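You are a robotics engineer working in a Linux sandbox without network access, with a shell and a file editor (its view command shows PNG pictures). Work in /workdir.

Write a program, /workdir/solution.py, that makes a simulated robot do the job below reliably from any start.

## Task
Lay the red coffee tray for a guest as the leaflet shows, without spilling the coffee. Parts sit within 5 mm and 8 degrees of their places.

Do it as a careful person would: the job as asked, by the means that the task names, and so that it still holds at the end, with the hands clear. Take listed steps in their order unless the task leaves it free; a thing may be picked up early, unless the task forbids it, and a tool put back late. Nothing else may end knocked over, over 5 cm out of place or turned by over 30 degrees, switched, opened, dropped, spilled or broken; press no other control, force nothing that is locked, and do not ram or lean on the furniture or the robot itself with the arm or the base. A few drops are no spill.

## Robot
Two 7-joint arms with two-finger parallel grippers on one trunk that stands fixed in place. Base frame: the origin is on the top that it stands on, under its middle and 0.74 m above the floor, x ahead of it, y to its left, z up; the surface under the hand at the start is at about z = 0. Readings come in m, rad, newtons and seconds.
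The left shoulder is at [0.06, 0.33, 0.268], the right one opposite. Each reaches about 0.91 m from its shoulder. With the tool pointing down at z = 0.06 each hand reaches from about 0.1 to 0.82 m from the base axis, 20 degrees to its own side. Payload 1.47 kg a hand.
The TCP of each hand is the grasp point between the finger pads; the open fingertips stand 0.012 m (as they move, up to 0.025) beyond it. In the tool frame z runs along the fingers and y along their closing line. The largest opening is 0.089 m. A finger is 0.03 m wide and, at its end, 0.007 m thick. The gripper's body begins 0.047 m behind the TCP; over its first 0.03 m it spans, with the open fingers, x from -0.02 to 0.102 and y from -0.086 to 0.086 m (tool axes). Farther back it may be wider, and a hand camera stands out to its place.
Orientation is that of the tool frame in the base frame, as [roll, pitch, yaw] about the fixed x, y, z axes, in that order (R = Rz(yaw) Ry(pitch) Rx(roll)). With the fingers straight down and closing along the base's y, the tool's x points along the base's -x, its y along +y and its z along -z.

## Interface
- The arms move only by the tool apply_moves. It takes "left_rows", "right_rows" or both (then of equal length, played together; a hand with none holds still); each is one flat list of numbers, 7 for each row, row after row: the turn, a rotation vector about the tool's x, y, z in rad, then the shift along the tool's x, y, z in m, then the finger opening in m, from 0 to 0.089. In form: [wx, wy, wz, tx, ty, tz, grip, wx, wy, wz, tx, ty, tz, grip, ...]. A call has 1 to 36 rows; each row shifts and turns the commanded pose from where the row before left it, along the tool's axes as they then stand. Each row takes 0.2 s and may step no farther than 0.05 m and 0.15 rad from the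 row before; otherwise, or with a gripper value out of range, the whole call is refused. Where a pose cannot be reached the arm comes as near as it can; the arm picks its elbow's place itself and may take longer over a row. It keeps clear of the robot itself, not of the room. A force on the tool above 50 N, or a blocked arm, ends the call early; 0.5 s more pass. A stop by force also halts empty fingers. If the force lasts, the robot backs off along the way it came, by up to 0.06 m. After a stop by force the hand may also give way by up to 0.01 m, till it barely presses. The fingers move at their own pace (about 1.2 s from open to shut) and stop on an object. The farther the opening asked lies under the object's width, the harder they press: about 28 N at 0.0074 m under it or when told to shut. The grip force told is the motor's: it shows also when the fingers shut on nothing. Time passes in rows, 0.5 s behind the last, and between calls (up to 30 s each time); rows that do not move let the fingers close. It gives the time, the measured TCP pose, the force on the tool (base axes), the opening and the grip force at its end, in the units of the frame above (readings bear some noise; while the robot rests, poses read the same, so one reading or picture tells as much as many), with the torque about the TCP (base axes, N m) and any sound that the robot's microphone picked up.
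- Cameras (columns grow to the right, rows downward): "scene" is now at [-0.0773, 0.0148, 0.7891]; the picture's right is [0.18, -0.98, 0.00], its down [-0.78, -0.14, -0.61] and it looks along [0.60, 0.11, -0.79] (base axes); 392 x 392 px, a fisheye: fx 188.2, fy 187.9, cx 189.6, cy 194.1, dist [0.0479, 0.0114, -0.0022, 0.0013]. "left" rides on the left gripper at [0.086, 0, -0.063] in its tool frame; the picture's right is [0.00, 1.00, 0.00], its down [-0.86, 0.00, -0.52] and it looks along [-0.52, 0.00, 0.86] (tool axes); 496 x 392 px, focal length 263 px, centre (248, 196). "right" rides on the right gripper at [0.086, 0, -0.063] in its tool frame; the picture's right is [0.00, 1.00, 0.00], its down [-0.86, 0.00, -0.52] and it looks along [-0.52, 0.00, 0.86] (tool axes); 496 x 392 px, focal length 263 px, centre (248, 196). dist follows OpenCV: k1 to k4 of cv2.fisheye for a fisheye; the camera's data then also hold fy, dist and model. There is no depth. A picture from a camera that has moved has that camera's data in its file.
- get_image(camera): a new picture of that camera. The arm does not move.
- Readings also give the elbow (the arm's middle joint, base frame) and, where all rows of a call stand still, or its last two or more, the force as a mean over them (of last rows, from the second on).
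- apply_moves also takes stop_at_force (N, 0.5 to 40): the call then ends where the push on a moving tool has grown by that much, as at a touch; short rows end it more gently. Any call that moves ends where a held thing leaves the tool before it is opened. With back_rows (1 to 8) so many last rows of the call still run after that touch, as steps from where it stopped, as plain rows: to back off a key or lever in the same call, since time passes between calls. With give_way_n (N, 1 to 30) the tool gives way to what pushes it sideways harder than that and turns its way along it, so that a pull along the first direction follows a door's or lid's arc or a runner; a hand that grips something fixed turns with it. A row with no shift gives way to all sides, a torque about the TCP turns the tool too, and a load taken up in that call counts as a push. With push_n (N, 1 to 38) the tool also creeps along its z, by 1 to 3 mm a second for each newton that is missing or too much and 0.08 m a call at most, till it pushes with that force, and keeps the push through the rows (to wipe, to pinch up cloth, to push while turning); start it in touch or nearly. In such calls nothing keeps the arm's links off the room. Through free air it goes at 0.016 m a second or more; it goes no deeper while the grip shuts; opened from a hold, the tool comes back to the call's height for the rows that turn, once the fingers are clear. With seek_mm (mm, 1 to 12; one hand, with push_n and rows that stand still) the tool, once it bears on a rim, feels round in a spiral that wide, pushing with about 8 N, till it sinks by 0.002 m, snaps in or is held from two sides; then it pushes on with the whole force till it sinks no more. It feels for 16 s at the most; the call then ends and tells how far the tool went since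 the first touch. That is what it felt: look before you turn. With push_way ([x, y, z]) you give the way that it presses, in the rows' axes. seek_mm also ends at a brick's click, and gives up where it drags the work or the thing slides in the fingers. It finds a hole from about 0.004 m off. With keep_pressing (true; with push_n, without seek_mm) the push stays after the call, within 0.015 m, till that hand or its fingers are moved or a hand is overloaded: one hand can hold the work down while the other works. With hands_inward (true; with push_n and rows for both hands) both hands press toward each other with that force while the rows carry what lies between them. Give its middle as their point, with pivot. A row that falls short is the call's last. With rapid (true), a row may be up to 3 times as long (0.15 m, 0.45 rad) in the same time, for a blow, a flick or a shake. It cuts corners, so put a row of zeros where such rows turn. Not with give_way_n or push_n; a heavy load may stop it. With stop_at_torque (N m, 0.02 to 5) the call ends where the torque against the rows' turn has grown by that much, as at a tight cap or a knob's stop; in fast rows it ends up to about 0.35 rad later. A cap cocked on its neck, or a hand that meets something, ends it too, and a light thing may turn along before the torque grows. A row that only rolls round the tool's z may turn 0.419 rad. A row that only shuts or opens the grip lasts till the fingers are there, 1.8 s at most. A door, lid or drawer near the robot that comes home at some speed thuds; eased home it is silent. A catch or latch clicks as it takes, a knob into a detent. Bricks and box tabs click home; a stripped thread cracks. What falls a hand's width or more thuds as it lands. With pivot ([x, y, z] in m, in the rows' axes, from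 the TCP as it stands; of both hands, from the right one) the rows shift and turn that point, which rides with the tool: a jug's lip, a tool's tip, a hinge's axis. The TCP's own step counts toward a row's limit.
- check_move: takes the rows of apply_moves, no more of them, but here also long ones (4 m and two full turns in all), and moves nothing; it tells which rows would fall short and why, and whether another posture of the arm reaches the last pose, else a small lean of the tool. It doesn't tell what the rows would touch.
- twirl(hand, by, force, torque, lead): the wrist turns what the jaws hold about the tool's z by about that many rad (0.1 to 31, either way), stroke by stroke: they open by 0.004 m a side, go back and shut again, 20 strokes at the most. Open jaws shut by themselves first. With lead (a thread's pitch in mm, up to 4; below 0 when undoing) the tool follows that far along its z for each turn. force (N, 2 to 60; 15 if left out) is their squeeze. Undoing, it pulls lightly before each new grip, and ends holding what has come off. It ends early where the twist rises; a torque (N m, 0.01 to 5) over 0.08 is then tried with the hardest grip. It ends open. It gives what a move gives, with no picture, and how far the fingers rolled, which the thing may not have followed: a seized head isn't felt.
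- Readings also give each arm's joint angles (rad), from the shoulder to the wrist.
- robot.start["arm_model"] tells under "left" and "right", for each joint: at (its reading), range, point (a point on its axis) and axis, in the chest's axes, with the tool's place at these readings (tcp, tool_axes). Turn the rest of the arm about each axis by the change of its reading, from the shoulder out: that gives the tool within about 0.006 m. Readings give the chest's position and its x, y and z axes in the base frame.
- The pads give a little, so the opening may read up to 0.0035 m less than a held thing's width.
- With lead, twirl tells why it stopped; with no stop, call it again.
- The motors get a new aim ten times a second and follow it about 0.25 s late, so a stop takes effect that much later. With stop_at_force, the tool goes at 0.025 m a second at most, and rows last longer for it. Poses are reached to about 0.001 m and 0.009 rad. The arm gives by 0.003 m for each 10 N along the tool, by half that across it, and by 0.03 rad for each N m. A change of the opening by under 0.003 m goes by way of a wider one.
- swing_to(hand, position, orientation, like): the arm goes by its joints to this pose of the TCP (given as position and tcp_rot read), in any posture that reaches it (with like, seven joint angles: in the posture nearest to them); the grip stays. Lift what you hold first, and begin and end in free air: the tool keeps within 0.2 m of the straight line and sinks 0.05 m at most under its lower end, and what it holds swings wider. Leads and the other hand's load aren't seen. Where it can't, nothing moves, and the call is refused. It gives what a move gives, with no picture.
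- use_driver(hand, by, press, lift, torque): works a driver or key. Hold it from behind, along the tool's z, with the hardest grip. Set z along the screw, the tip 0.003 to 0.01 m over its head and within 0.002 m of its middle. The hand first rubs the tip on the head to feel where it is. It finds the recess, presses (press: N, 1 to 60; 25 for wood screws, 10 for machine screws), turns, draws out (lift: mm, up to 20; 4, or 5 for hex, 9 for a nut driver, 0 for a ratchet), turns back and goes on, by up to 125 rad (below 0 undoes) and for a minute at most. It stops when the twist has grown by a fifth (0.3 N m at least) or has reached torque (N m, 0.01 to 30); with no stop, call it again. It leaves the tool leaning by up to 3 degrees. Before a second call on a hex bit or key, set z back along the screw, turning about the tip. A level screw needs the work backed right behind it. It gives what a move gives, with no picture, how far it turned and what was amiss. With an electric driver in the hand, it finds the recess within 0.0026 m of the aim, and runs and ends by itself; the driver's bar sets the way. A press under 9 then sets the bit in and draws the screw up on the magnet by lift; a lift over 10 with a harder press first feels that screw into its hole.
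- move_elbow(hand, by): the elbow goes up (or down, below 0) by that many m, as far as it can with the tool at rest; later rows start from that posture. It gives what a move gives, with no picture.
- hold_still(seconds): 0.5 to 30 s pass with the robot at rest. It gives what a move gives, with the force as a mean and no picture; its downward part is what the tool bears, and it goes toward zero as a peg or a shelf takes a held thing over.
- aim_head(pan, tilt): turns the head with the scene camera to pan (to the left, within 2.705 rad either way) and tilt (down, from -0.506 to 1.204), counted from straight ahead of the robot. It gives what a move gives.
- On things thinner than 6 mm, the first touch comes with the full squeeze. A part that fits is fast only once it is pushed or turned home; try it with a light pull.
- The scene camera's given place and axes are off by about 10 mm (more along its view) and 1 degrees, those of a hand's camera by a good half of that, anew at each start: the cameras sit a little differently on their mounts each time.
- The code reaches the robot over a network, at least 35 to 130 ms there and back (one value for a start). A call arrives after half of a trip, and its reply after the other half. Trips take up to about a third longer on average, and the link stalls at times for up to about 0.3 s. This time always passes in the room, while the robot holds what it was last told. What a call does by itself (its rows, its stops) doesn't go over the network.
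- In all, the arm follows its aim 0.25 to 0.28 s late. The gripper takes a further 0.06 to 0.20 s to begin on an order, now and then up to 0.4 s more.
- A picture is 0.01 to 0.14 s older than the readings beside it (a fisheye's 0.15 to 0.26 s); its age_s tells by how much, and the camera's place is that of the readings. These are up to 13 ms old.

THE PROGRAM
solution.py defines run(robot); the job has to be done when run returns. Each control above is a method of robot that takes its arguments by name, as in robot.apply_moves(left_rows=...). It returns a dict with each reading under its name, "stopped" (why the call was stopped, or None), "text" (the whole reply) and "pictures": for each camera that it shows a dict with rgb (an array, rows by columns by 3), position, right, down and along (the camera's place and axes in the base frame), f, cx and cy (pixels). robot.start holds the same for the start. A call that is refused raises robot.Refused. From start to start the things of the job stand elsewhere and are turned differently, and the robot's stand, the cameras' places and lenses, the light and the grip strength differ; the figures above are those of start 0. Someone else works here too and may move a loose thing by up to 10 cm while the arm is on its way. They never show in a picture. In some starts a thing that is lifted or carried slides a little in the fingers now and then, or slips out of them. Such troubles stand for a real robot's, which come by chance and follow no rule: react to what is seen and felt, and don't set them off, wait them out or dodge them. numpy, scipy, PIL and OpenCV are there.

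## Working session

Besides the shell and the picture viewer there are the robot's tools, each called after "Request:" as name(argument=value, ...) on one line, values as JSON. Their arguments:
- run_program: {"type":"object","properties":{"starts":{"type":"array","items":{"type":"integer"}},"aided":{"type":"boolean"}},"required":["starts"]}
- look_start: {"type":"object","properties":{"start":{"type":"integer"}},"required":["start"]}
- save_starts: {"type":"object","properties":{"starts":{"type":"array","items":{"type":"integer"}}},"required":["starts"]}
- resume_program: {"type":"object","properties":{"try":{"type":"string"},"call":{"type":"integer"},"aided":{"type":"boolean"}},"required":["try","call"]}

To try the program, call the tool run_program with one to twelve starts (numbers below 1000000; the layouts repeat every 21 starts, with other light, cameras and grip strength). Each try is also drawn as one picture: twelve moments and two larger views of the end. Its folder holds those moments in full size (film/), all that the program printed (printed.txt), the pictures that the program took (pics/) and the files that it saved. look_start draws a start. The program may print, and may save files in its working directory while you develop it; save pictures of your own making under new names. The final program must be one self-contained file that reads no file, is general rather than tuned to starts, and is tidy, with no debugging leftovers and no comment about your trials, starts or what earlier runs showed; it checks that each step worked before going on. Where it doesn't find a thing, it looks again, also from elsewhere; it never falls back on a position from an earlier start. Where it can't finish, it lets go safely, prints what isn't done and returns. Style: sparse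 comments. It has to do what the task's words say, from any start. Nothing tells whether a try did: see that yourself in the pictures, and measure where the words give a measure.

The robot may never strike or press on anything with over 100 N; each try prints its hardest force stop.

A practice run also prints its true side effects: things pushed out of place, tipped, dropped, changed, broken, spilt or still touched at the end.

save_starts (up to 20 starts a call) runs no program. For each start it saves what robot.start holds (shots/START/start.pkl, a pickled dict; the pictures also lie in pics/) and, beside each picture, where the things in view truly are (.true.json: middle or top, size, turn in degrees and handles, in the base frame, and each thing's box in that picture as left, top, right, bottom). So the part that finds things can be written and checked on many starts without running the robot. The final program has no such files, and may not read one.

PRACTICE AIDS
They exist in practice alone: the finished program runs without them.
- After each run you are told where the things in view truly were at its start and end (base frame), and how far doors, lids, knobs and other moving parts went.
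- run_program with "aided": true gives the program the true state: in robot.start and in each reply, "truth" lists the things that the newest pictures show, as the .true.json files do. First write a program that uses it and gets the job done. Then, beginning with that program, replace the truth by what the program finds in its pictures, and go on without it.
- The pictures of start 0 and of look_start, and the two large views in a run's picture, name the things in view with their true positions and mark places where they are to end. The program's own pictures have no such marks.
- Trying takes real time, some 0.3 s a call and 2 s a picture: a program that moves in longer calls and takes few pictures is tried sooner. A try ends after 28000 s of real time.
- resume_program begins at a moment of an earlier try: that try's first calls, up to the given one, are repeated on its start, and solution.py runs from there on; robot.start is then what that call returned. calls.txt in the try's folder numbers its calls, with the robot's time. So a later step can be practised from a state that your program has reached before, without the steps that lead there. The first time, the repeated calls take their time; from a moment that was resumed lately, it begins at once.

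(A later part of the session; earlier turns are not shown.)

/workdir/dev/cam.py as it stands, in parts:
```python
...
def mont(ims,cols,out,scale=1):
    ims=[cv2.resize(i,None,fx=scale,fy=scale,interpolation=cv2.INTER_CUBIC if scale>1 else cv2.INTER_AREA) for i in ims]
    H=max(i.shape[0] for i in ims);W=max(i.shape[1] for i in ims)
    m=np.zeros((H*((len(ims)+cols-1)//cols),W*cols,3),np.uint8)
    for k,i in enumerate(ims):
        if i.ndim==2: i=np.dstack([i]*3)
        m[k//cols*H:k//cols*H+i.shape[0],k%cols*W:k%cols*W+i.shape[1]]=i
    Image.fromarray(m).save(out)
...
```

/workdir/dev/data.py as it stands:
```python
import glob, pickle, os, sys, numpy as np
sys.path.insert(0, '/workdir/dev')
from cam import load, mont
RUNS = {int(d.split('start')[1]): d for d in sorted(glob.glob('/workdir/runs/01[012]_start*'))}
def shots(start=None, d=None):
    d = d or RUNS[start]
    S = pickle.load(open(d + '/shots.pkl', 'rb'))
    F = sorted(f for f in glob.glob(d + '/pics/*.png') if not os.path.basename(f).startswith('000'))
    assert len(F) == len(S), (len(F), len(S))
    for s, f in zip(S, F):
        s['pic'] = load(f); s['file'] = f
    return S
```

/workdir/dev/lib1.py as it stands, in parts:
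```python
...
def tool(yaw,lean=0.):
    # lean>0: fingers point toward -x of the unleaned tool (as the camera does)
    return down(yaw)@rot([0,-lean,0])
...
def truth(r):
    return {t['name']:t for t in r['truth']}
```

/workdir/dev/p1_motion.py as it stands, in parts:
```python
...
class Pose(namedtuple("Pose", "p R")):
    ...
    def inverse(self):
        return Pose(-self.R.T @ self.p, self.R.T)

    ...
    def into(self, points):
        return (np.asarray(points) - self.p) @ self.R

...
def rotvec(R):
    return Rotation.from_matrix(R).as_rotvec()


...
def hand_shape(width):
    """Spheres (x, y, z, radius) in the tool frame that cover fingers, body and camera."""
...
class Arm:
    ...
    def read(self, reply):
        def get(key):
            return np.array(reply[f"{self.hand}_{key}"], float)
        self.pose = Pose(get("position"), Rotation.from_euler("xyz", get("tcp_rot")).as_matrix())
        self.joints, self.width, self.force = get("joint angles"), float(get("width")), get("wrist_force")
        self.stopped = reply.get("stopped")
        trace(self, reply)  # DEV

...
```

View /workdir/dev/v.png

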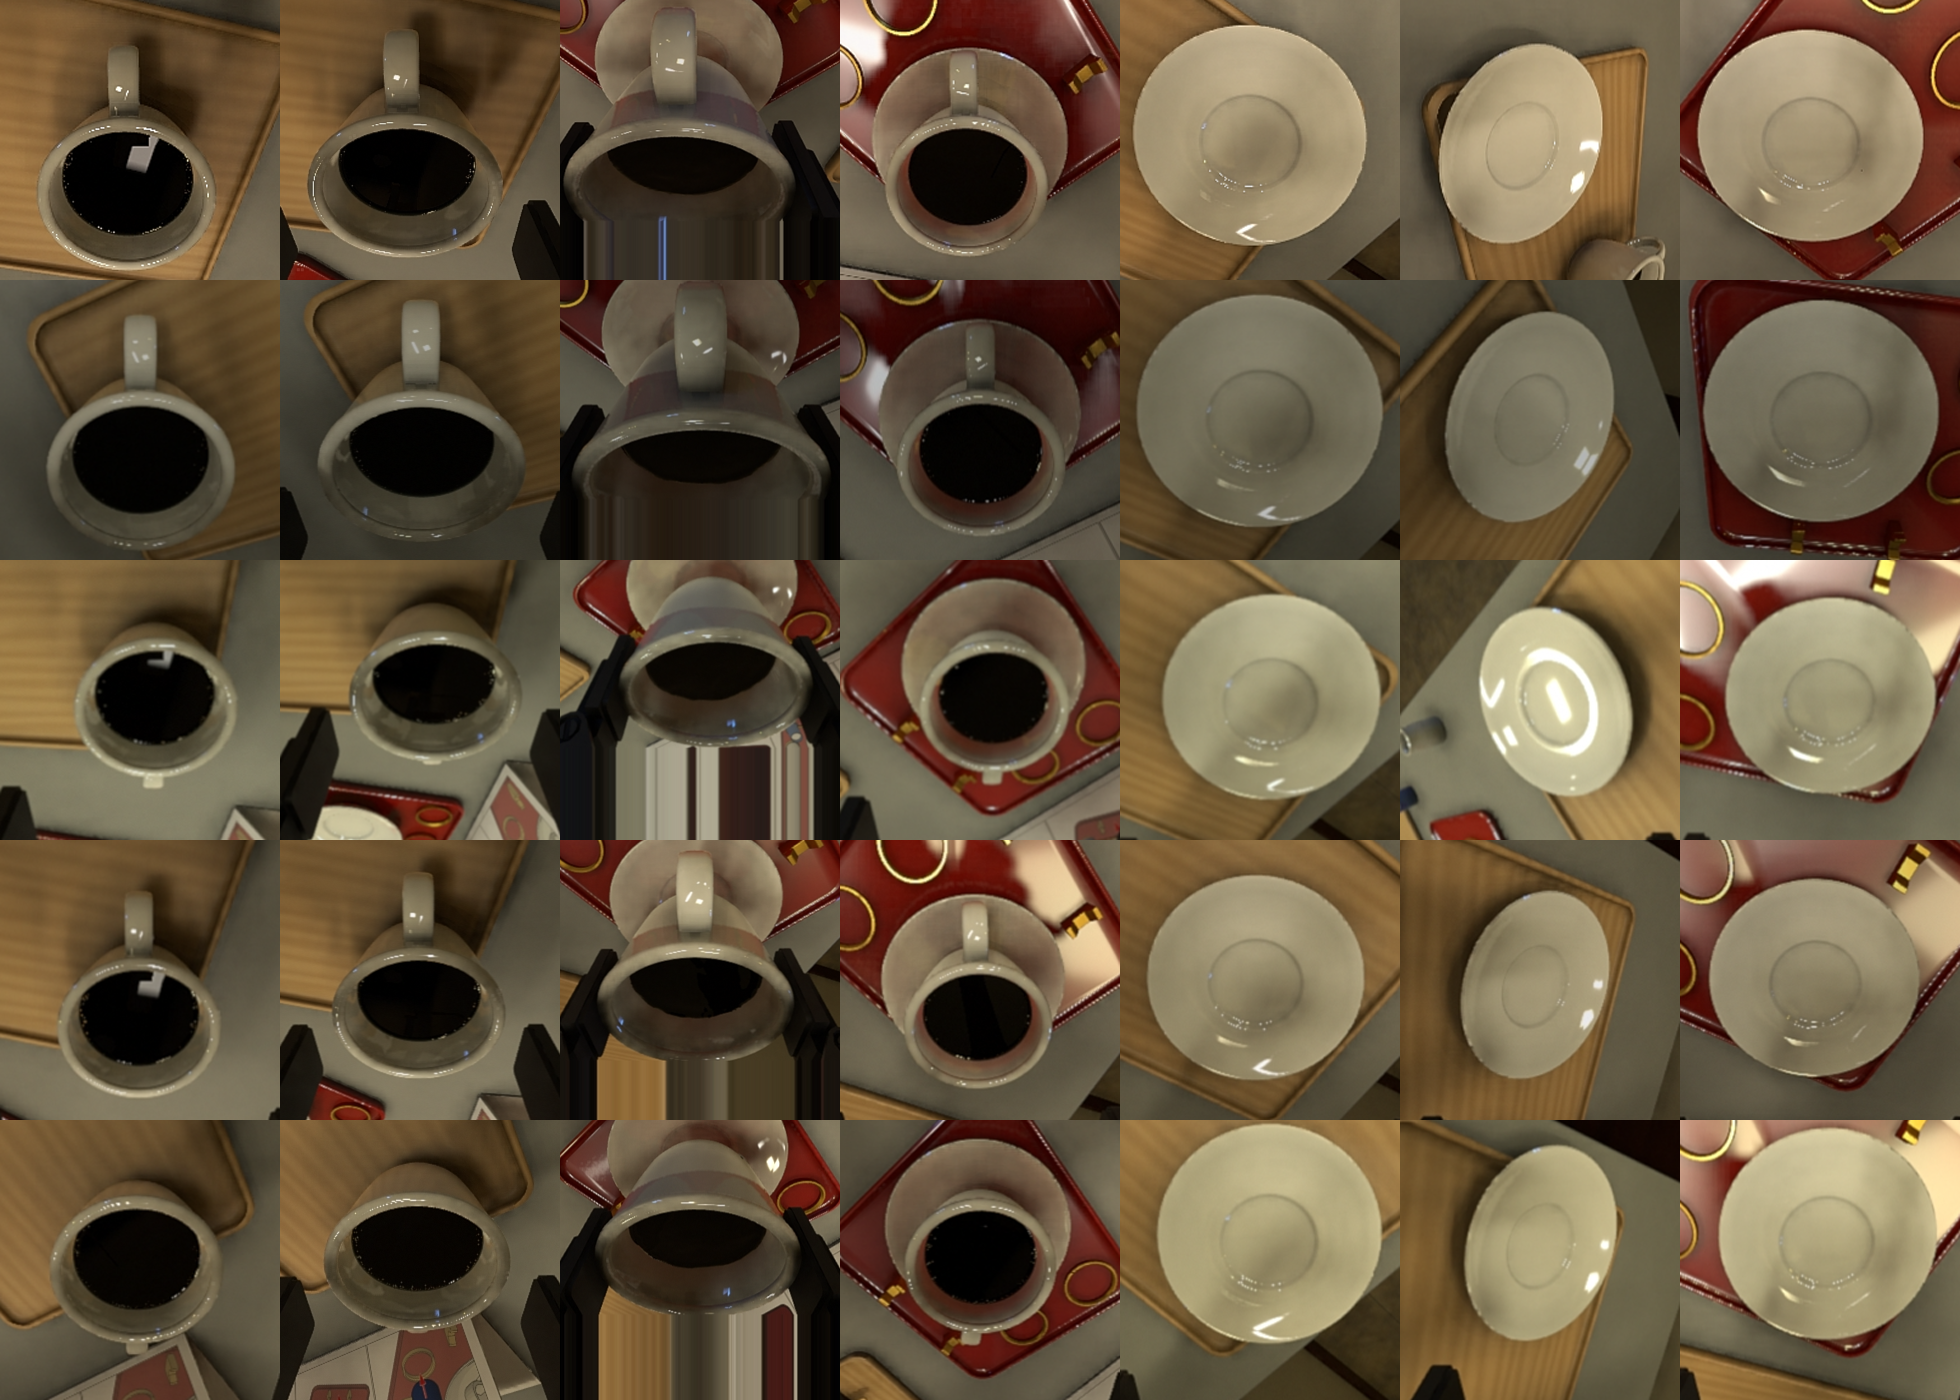

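View /workdir/dev/v2.png

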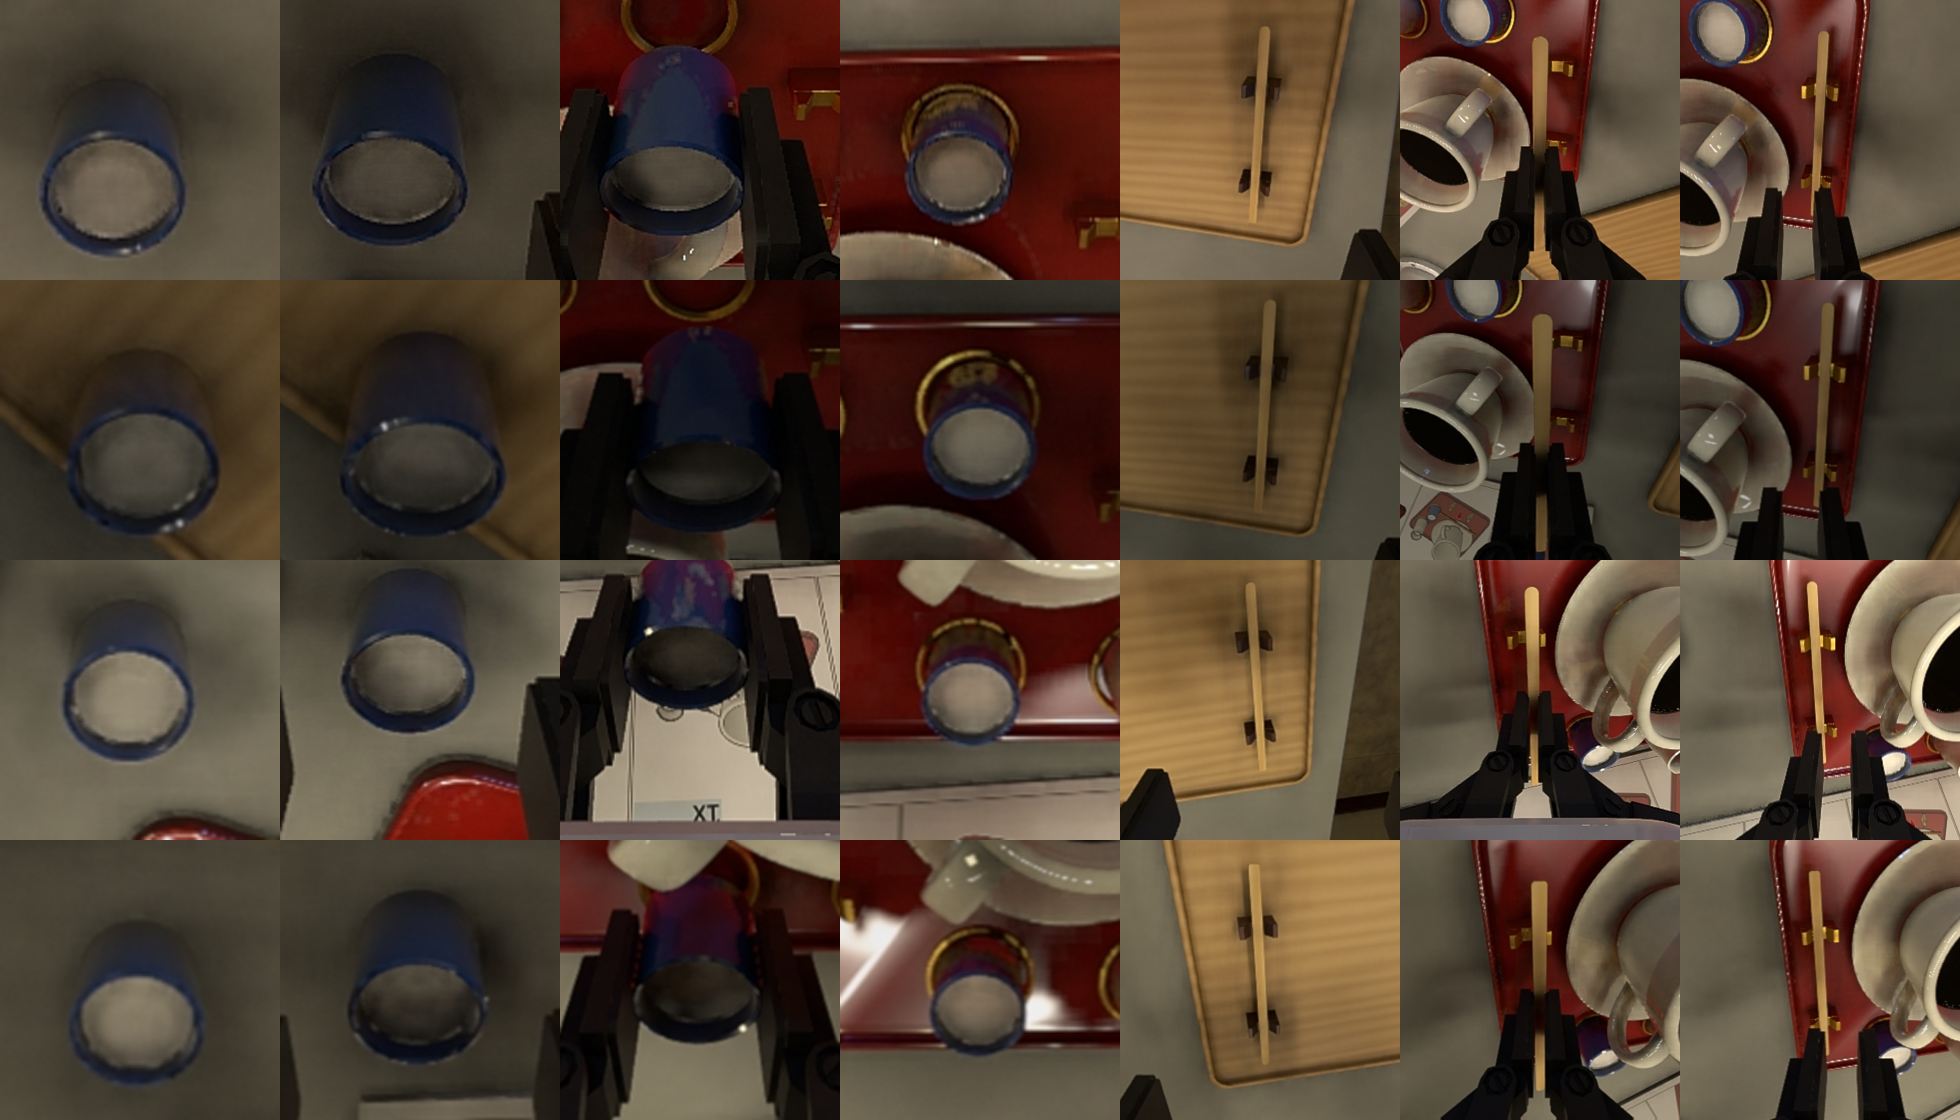

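```bash
cd /workdir; cat > dev/v0.py <<'EOF'


# ---------------------------------------------------------------- pictures

class View:
    """A hand camera's picture, with its colours set so that the table is grey and about 1."""

    def __init__(self, picture, arm):
        self.arm, self.tool = arm, arm.pose
        axes = np.column_stack([picture[key] for key in ("right", "down", "along")])
        self.given = Pose(np.array(picture["position"], float), axes)
        self.f, self.centre = picture["f"], np.array([picture["cx"], picture["cy"]]) - 0.5
        rgb = cv2.GaussianBlur(np.asarray(picture["rgb"], np.float32), (0, 0), 0.7) + 2
        dull = rgb[(rgb.max(2) < 1.5 * rgb.min(2)) & (rgb.min(2) > 35)]
        self.rgb = rgb / (np.median(dull, 0) if len(dull) else np.float32(100))
        self.fingers = hand_shape(arm.width)
        self.mask_fingers()

    def mask_fingers(self):
        self.free = np.pad(np.ones(np.array(self.rgb.shape[:2]) - 6, np.uint8), 3)
        shape = self.fingers[self.fingers[:, 2] > -0.045, :3]
        for side in (1, -1):
            corners = self.pixels(self.tool.out(shape[shape[:, 1] * side > 0]))
            hull = cv2.convexHull(np.vstack([corners, corners + [0, 400]]).astype(np.int32))
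            cv2.fillConvexPoly(self.free, hull, 0)
            cv2.polylines(self.free, [hull], True, 0, 9)

    @property
    def eye(self):
        return self.given @ self.arm.mount

    def pixels(self, points):
        p = self.eye.into(points)
        return self.centre + self.f * p[..., :2] / np.maximum(p[..., 2:], 0.01)

    def colours(self, pixels):
        return cv2.remap(self.rgb, pixels.astype(np.float32), None, cv2.INTER_LINEAR, borderMode=cv2.BORDER_REPLICATE)

    def shows(self, pixels):
        return cv2.remap(self.free, pixels.astype(np.float32), None, cv2.INTER_NEAREST) > 0
EOF
cat > dev/h.py <<'EOF'
"""offline harness"""
import sys, types, numpy as np, pickle
sys.path.insert(0,'/workdir/dev')
import data
from cam import mont
def build(*parts):
    g={}
    for p in parts: exec(compile(open('/workdir/dev/'+p).read(),p,'exec'),g)
    return g
class FakeArm:
    def __init__(s,g,hand): s.hand=hand; s.mount=g['flat'](0,0)
def views(g,st,mounts=None,d=None):
    arms={h:FakeArm(g,h) for h in ('left','right')}
    if mounts:
        for h in arms: arms[h].mount=g['Pose'](*mounts[h])
    out=[]
    for s in data.shots(st,d):
        a=arms[s['hand']]; a.pose=g['Pose'](s['p'],s['R']); a.width=s['width']
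        v=g['View'](s['pic'],a); v.tag=s['tag']; v.raw=s['pic']['rgb']; v.info=s['truth']; v.start=st
        v.truth={n:g['true_pose'](n,t) for n,t in s['truth'].items()}
        out.append(v)
    return out,arms
EOF
cat > /tmp/c.py <<'EOF'
import sys; sys.path.insert(0,'dev')
from h import *
g=build('p1_motion.py','p0_dev.py','v0.py'); globals().update(g)
ims=[]
for st in (1,10,14,2,5,18):
    V,arms=views(g,st)
    for k in (0,1,6,7):
        v=V[k]; im=np.clip(v.rgb*110,0,255).astype(np.uint8); im[v.free==0]=im[v.free==0]//2+np.array([0,60,0],np.uint8); ims.append(im)
    v=V[3]; m=v.tool.inverse()@v.given; print(m.p,m.R.ravel(),v.f)
mont(ims,4,'dev/v.png',0.9)
EOF
python3 /tmp/c.py
```

```text
[ 0.0855 -0.0005 -0.0625] [ 0.0006 -0.8558 -0.5172  1.      0.      0.0012 -0.0009 -0.5172  0.8559] 262.6
[ 0.0867 -0.0005 -0.0628] [ 0.0009 -0.8555 -0.5178  1.      0.0011  0.      0.0005 -0.5179  0.8555] 262.6
[ 0.0836  0.001  -0.058 ] [-0.0002 -0.8573 -0.5147  1.     -0.     -0.0004  0.0003 -0.5147  0.8573] 262.6
[ 0.0863 -0.001  -0.0628] [ 0.0023 -0.8561 -0.5166  1.0001  0.0026  0.0003  0.0012 -0.5166  0.8562] 262.6
[ 0.0871  0.     -0.063 ] [-0.0012 -0.8568 -0.5157  0.9999 -0.0005 -0.0014  0.0009 -0.5156  0.8568] 262.6
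[ 0.0853 -0.0008 -0.0629] [ 0.0014 -0.8564 -0.5163  1.      0.0023 -0.0014  0.0024 -0.5163  0.8564] 262.6
```

View /workdir/dev/v.png

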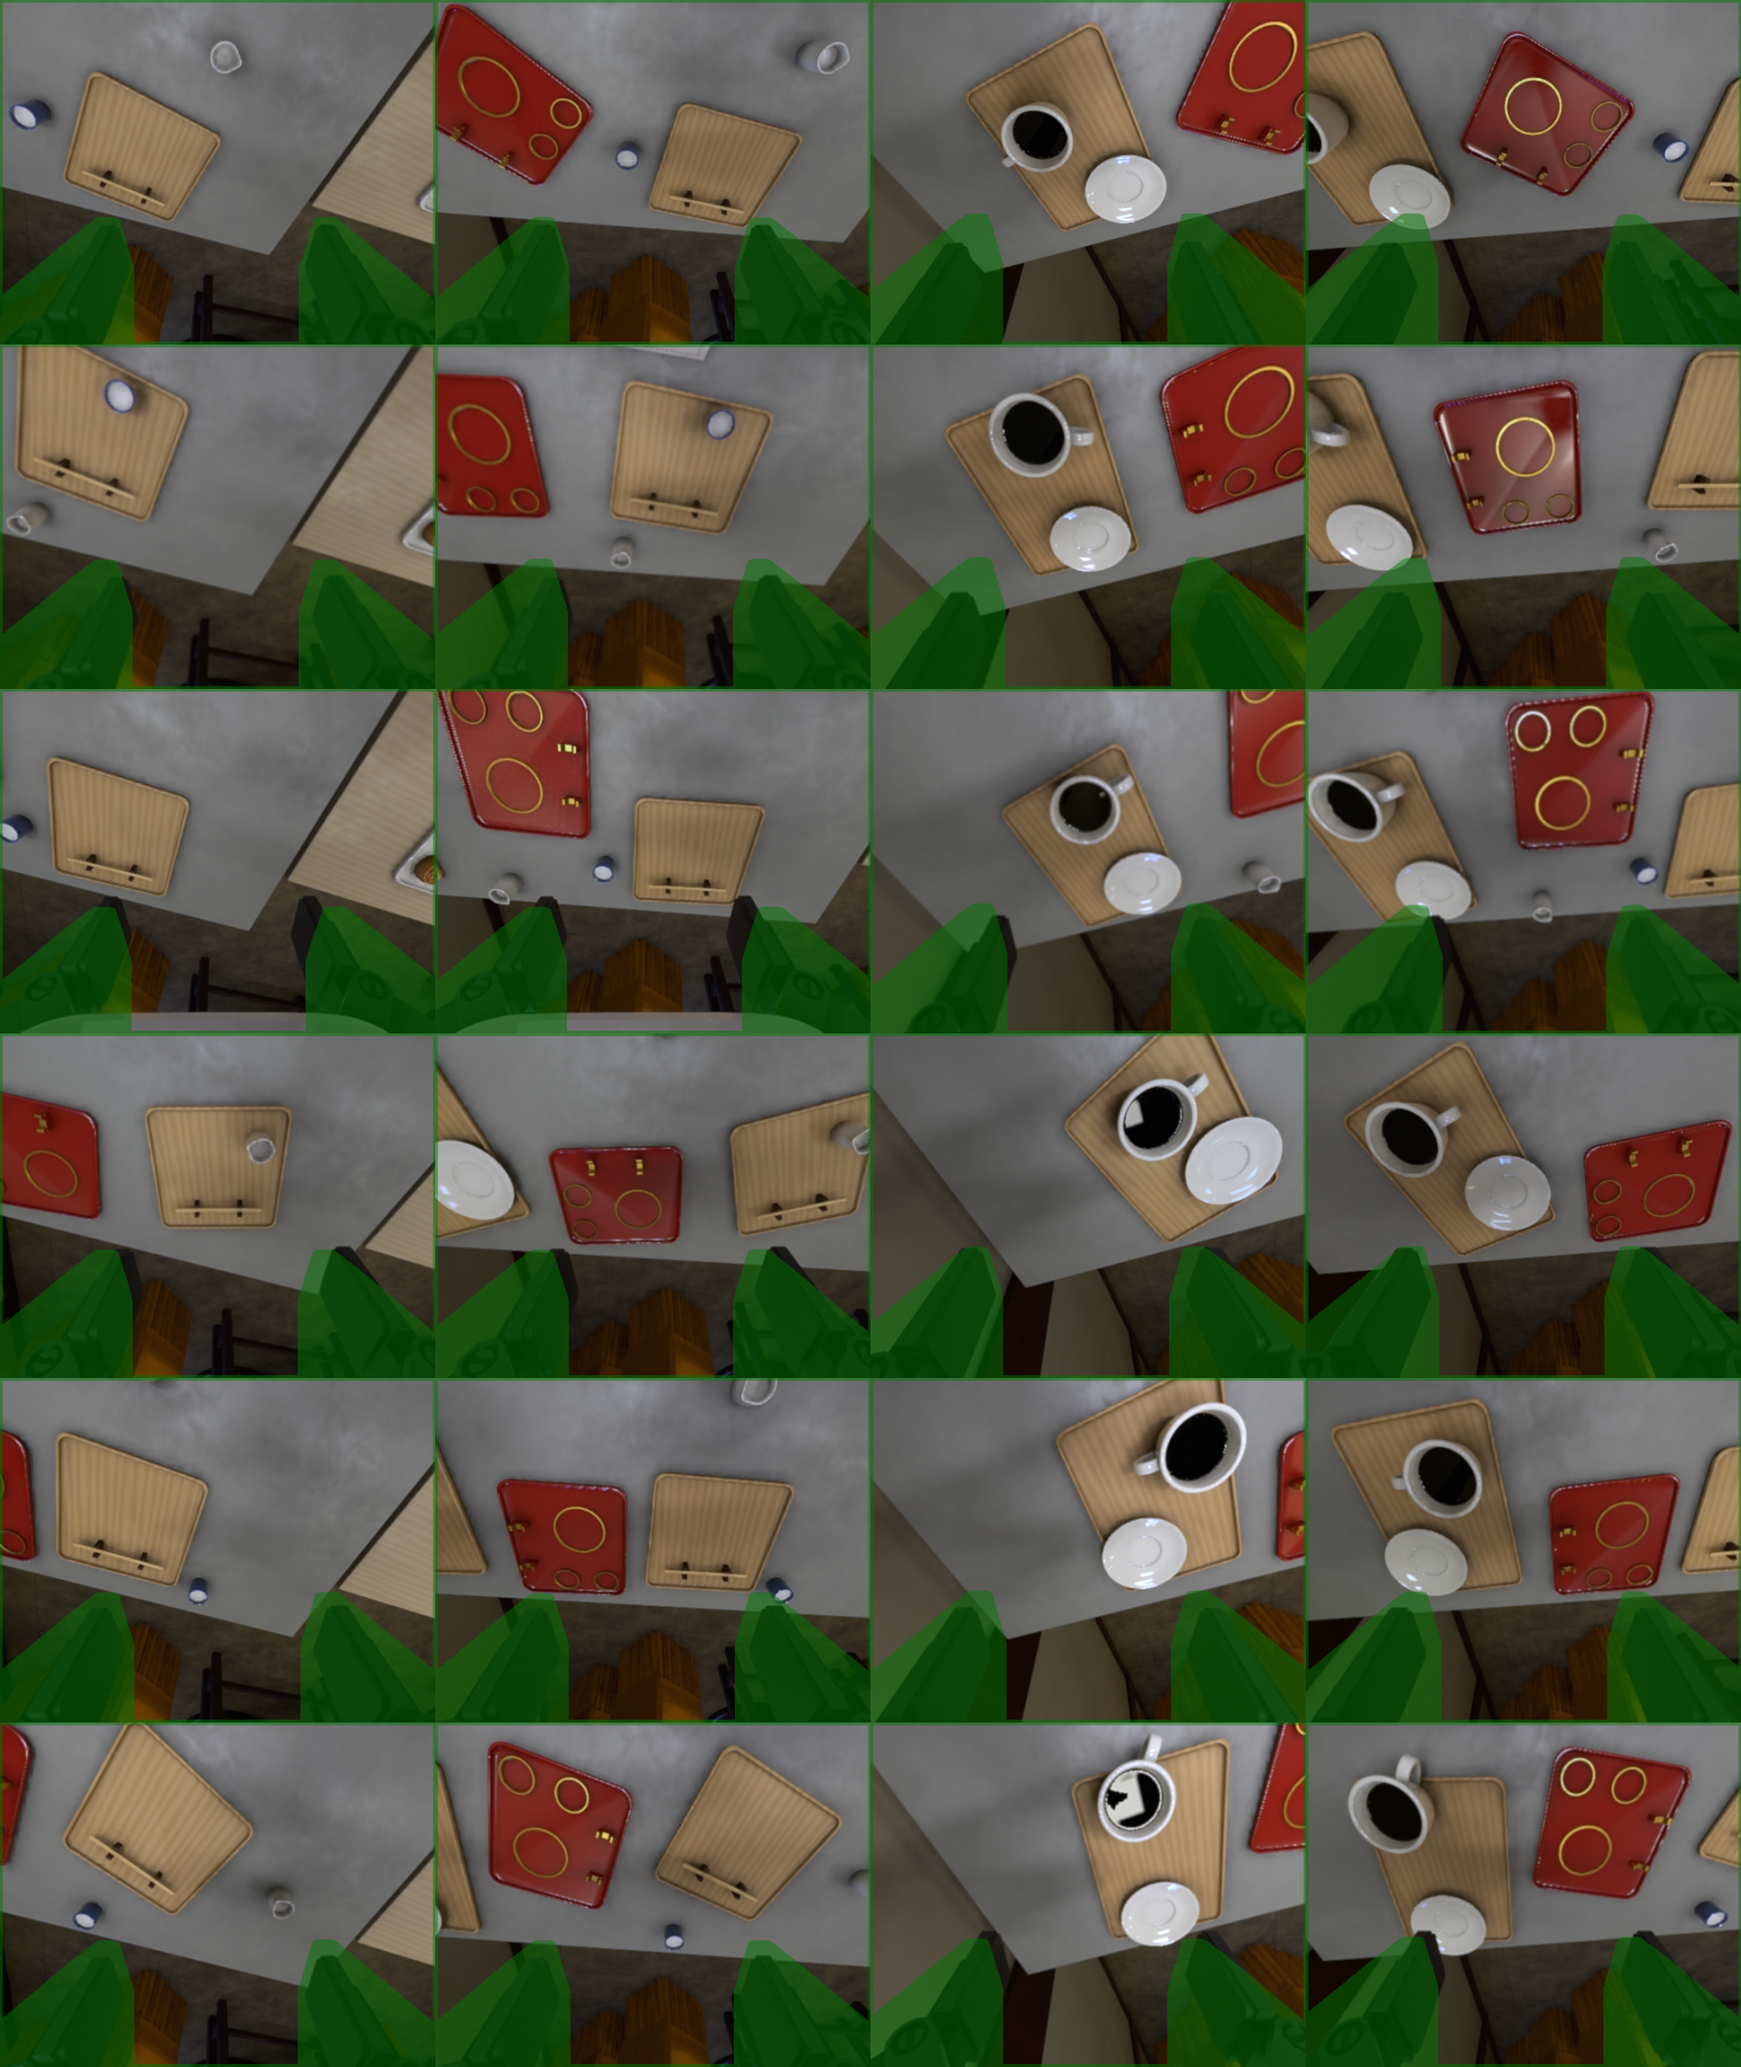

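```bash
cd /workdir; cat > /tmp/c.py <<'EOF'
import sys; sys.path.insert(0,'dev')
from h import *
g=build('p1_motion.py','p0_dev.py','v0.py'); globals().update(g)
for st in (1,10,14,2,5):
    V,arms=views(g,st)
    for h in ('left','right'):
        M=[v.tool.inverse()@v.given for v in V if v.arm.hand==h]
        P=np.array([m.p for m in M])*1000; W=np.array([rotvec(M[0].R.T@m.R) for m in M])*1000
        print(st,h,P.mean(0).round(2),P.std(0).round(2),W.std(0).round(2),[v.f for v in V if v.arm.hand==h][0])
V,arms=views(g,14)
for v in V[:20]:
    m=v.tool.inverse()@v.given; print(v.tag,v.arm.hand,(m.p*1000).round(1),(rotvec(m.R)*1000).round(1))
EOF
python3 /tmp/c.py
```

```text
1 left [ 86.13  -0.45 -62.67] [0.53 0.48 0.2 ] [1.   0.96 0.67] 262.6
1 right [ 86.65  -0.26 -63.91] [0.69 0.55 0.29] [1.25 1.12 1.28] 262.6
10 left [ 86.17  -0.11 -62.83] [0.79 0.68 0.26] [0.99 1.32 0.56] 262.6
10 right [ 86.41   0.52 -63.81] [0.7  0.52 0.44] [0.98 0.71 0.88] 262.6
14 left [ 83.24   0.48 -57.85] [0.58 0.57 0.2 ] [1.32 1.01 1.04] 262.6
14 right [ 86.2    0.18 -63.86] [0.61 0.76 0.26] [1.08 1.25 1.15] 262.6
2 left [ 86.01  -0.19 -62.82] [0.68 0.57 0.2 ] [0.71 0.76 0.65] 262.6
2 right [ 86.44  -0.07 -63.7 ] [0.73 0.67 0.41] [1.18 0.95 0.77] 262.6
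5 left [ 86.42  -0.15 -62.86] [0.6  0.57 0.22] [1.31 0.89 0.86] 262.6
5 right [ 86.2    0.45 -63.61] [0.59 0.59 0.38] [1.01 1.28 1.02] 262.6
survey left [ 83.   -0.7 -57.9] [-428.3 -427.9 1528.8]
survey left [ 82.8  -0.8 -57.8] [-426.9 -427.7 1527.7]
calib left [ 82.3   0.4 -58. ] [-427.2 -424.6 1529.6]
calib left [ 83.6   1.  -58. ] [-423.4 -424.  1529.1]
calib left [ 84.2  -0.  -57.7] [-425.  -426.1 1526.8]
calib left [ 83.2  -0.8 -57.8] [-426.1 -427.4 1526.4]
survey right [ 86.9  -0.9 -64. ] [-428.3 -426.9 1528. ]
survey right [ 87.3  -0.8 -63.5] [-426.9 -426.6 1527.2]
calib right [ 86.9   0.5 -63.8] [-425.6 -426.8 1527.3]
calib right [ 85.8   0.9 -63.8] [-423.  -427.1 1528.3]
calib right [ 85.4  -0.1 -63.8] [-426.5 -422.7 1527.1]
calib right [ 86.1  -0.9 -63.5] [-426.7 -425.1 1528.2]
leaflet right [ 85.3   0.6 -63.5] [-423.9 -423.6 1528.4]
saucer top right [ 86.3  -1.2 -63.6] [-427.7 -426.1 1528.5]
saucer hover right [ 85.7   0.5 -64. ] [-425.2 -425.6 1527.6]
saucer near right [ 85.9   0.1 -64.5] [-424.3 -426.1 1527.5]
saucer held0 right [ 85.8   0.4 -64.3] [-424.8 -427.4 1528. ]
saucer held1 right [ 86.    0.2 -64.3] [-424.2 -427.  1527.1]
saucer held2 right [ 87.1  -0.8 -63.5] [-426.8 -426.  1529.6]
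saucer left right [ 87.1  -0.8 -63.9] [-427.1 -428.8 1530.6]
```

```bash
cd /workdir; cat > /tmp/c.py <<'EOF'
import sys; sys.path.insert(0,'dev')
from h import *
g=build('p1_motion.py','p0_dev.py','v0.py'); globals().update(g)
for st in (1,10,14,2,5,7,8):
    V,arms=views(g,st)
    for h in ('left','right'):
        W=[v for v in V if v.arm.hand==h]
        A=np.vstack([np.hstack([v.tool.R,np.eye(3)]) for v in W]); b=np.hstack([v.given.p-v.tool.p for v in W])
        x=np.linalg.lstsq(A,b,rcond=None)[0]; r=(A@x-b).reshape(-1,3)
        M0=W[0].tool.R.T@W[0].given.R
        b2=np.hstack([rotvec(v.given.R@(v.tool.R@M0).T) for v in W]); y=np.linalg.lstsq(A,b2,rcond=None)[0]; r2=(A@y-b2).reshape(-1,3)
        print(st,h,(x*1000).round(2),(r.std(0)*1000).round(2),'|',(y[3:]*1000).round(2),(r2.std(0)*1000).round(2))
V,arms=views(g,14)
for v in V:
    if v.arm.hand=='right':
        d=v.given.p-v.tool.out([0.0862,0,-0.0638]); print(v.tag,v.tool.p.round(2),(d*1000).round(1))
EOF
python3 /tmp/c.py
```

```text
1 left [ 86.22  -0.16 -63.63  -0.84   0.12  -0.87] [0.14 0.13 0.21] | [-0.6  -0.35  5.09] [0.46 0.69 0.72]
1 right [ 86.25  -0.03 -63.14   0.2    1.02   0.68] [0.17 0.2  0.23] | [-1.27 -0.53  0.46] [0.67 0.86 1.35]
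10 left [ 86.14  -0.02 -62.36   0.33   0.92   0.46] [0.21 0.33 0.25] | [ 0.28  1.16 -2.67] [0.83 0.65 0.64]
10 right [ 86.25  -0.02 -63.16   0.94  -0.47   0.69] [0.18 0.18 0.21] | [ 0.31  1.15 -0.13] [0.61 0.65 0.64]
14 left [ 83.19   0.05 -58.32   0.55  -0.73  -0.44] [0.18 0.13 0.2 ] | [ 0.56 -1.8   0.42] [0.53 0.49 0.8 ]
14 right [ 86.19  -0.06 -63.33  -0.82  -0.59   0.49] [0.16 0.13 0.22] | [ 0.46 -1.73  0.84] [0.51 0.68 0.67]
2 left [ 86.21  -0.   -62.98  -0.46   0.78  -0.17] [0.13 0.14 0.2 ] | [0.58 0.19 0.06] [0.69 0.58 0.59]
2 right [ 86.14  -0.02 -63.32   0.89   0.48   0.44] [0.22 0.22 0.29] | [0.78 0.52 1.72] [0.88 0.61 0.66]
5 left [ 86.15   0.02 -62.54   0.65   0.53   0.3 ] [0.2  0.2  0.21] | [ 1.37 -0.87  1.16] [0.65 0.5  0.63]
5 right [ 86.18  -0.   -63.18   0.55  -0.74   0.54] [0.18 0.15 0.2 ] | [ 1.33 -1.19 -0.76] [0.51 0.49 0.56]
7 left [ 86.21  -0.02 -62.06   0.47  -0.77   0.72] [0.18 0.18 0.17] | [-1.31  0.46 -2.24] [0.67 0.61 0.74]
7 right [ 86.16  -0.01 -62.92  -0.86  -0.65   0.65] [0.2  0.15 0.57] | [-1.45  0.31 -0.01] [0.94 0.87 0.63]
8 left [ 86.15   0.05 -62.79  -0.74  -0.25   0.07] [0.17 0.21 0.27] | [ 1.56 -1.21 -2.69] [0.6  0.66 0.7 ]
8 right [ 86.24  -0.06 -63.13  -0.28   0.86   0.57] [0.1  0.13 0.15] | [ 1.5  -1.2  -1.66] [0.42 0.42 0.64]
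survey [ 0.4  -0.33  0.27] [-0.9 -0.6  0.2]
survey [ 0.42 -0.12  0.27] [-1.1 -0.7 -0.3]
calib [ 0.4  -0.07  0.21] [-0.7 -0.5 -0. ]
calib [ 0.39 -0.05  0.13] [-0.8 -0.6  0. ]
calib [ 0.42 -0.05  0.21] [-0.7 -0.5  0. ]
calib [ 0.44 -0.09  0.15] [-0.7 -0.6 -0.3]
leaflet [ 0.43 -0.02  0.24] [-0.9 -0.6  0.2]
saucer top [ 0.57 -0.31  0.14] [-1.  -0.7 -0.2]
saucer hover [ 0.51 -0.37  0.14] [-0.7 -0.1 -0.2]
saucer near [ 0.51 -0.37  0.06] [-0.6 -0.2  0.4]
saucer held0 [ 0.52 -0.36  0.04] [-0.8 -0.2  0.1]
saucer held1 [ 0.52 -0.36  0.08] [-0.5 -0.2  0.2]
saucer held2 [ 0.41 -0.01  0.08] [-0.6 -1.   0.4]
saucer left [0.41 0.01 0.06] [-0.7 -0.7  0.7]
saucer check [ 0.44 -0.09  0.14] [-1.1 -0.6 -0.3]
cup hover [ 0.4  -0.34  0.15] [-0.9 -0.8  0.1]
cup near [ 0.4  -0.34  0.1 ] [-0.6 -0.5  0.1]
cup held0 [ 0.4  -0.34  0.06] [-0.6 -0.6  0.2]
cup held1 [ 0.4  -0.34  0.1 ] [-0.9 -0.6 -0.1]
cup held2 [ 0.43 -0.07  0.1 ] [-0.8 -0.8 -0. ]
cup left [ 0.43 -0.07  0.11] [-0.8 -0.3 -0.2]
cup check [ 0.43 -0.07  0.17] [-1.1 -0.6  0.1]
milk hover [ 0.61 -0.12  0.13] [-0.7 -0.4  0.2]
milk near [ 0.61 -0.12  0.08] [-0.8 -0.7  0.3]
milk held0 [ 0.61 -0.12  0.04] [-0.5 -0.6  0.2]
milk held1 [ 0.61 -0.12  0.14] [-1.  -0.5 -0. ]
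milk held2 [ 0.34 -0.11  0.13] [-0.7 -0.5 -0.1]
milk left [ 0.34 -0.11  0.09] [-0.8 -0.8  0.1]
milk check [ 0.34 -0.11  0.15] [-0.7 -0.6  0.5]
```

```bash
cd /workdir; cat > /tmp/c.py <<'EOF'
import sys,re; sys.path.insert(0,'dev')
from h import *
g=build('p1_motion.py','p0_dev.py','v0.py'); globals().update(g)
X=[];Y=[];EB=[]
for st in range(1,20):
    V,arms=views(g,st)
    L=open(data.RUNS[st]+'/log.txt').read().split('\n')
    for h in ('left','right'):
        W=[v for v in V if v.arm.hand==h]
        A=np.vstack([np.hstack([v.tool.R,np.eye(3)]) for v in W]); b=np.hstack([v.given.p-v.tool.p for v in W])
        x=np.linalg.lstsq(A,b,rcond=None)[0]; bias=x[3:]
        E=[[float(t) for t in re.search(r' e\[(.*?)\]',l).group(1).split()] for l in L if re.match(r' *[\d.]+ '+h[0]+' play',l) and 'stopped' not in l]
        E=np.array(E); EB.append(np.r_[E.mean(0),bias*1000,E.std(0)])
        for v in W:
            n,*t=v.tag.split()
            if n in('milk','sugar','cup') and t[0] in('held0','held1','held2') and v.fingers[:,1].min()<-0.06:
                d=v.tool.into(v.truth[n].p)
                if abs(d[1])<0.004 and abs(d[0])<0.01: X.append(bias@v.tool.R[:,1]*1000); Y.append(d[1]*1000)
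    if st in (3,6,14,18): print(st,(x[:3]*1000).round(1))
EB=np.array(EB); print(EB[:12].round(2))
for k in range(3): print('e vs bias',np.polyfit(EB[:,3+k],EB[:,k],1))
print('held offset vs bias',len(X),np.polyfit(X,Y,1),np.std(Y),np.std(np.array(Y)-X))
EOF
python3 /tmp/c.py
```

```text
3 [ 86.2  -0.  -63.1]
6 [ 86.2  -0.1 -63.2]
14 [ 86.2  -0.1 -63.3]
18 [ 86.2   0.  -63.1]
[[-0.02  0.08  0.15 -0.84  0.12 -0.87  0.43  0.31  0.45]
 [-0.03 -0.01  0.04  0.2   1.02  0.68  0.39  0.51  0.61]
 [-0.16  0.12 -0.11 -0.46  0.78 -0.17  0.62  0.56  0.52]
 [-0.14  0.19 -0.13  0.89  0.48  0.44  0.61  0.91  1.03]
 [-0.13  0.04 -0.04 -0.74 -0.18 -0.2   0.36  0.35  0.42]
 [ 0.31 -0.48 -0.07 -0.32  0.82  0.56  0.76  0.96  0.41]
 [-0.14  0.12  0.11 -0.78  0.35  0.05  0.72  0.63  0.63]
 [-0.16 -0.26 -0.02  0.32  0.86  0.75  0.69  0.51  0.72]
 [ 0.08  0.04 -0.02  0.65  0.53  0.3   0.46  0.58  0.61]
 [-0.19  0.07 -0.17  0.55 -0.74  0.54  0.76  0.66  0.79]
 [ 0.07 -0.02  0.01 -0.81  0.74 -0.54  0.46  0.57  0.48]
 [-0.04 -0.17  0.17  0.76  0.84  0.6   0.68  0.55  0.94]]
e vs bias [-0.0676 -0.0395]
e vs bias [-0.0081 -0.0125]
e vs bias [-0.0807  0.0503]
held offset vs bias 162 [-0.0395 -0.0002] 0.3502898962054365 0.7731617577780329
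```

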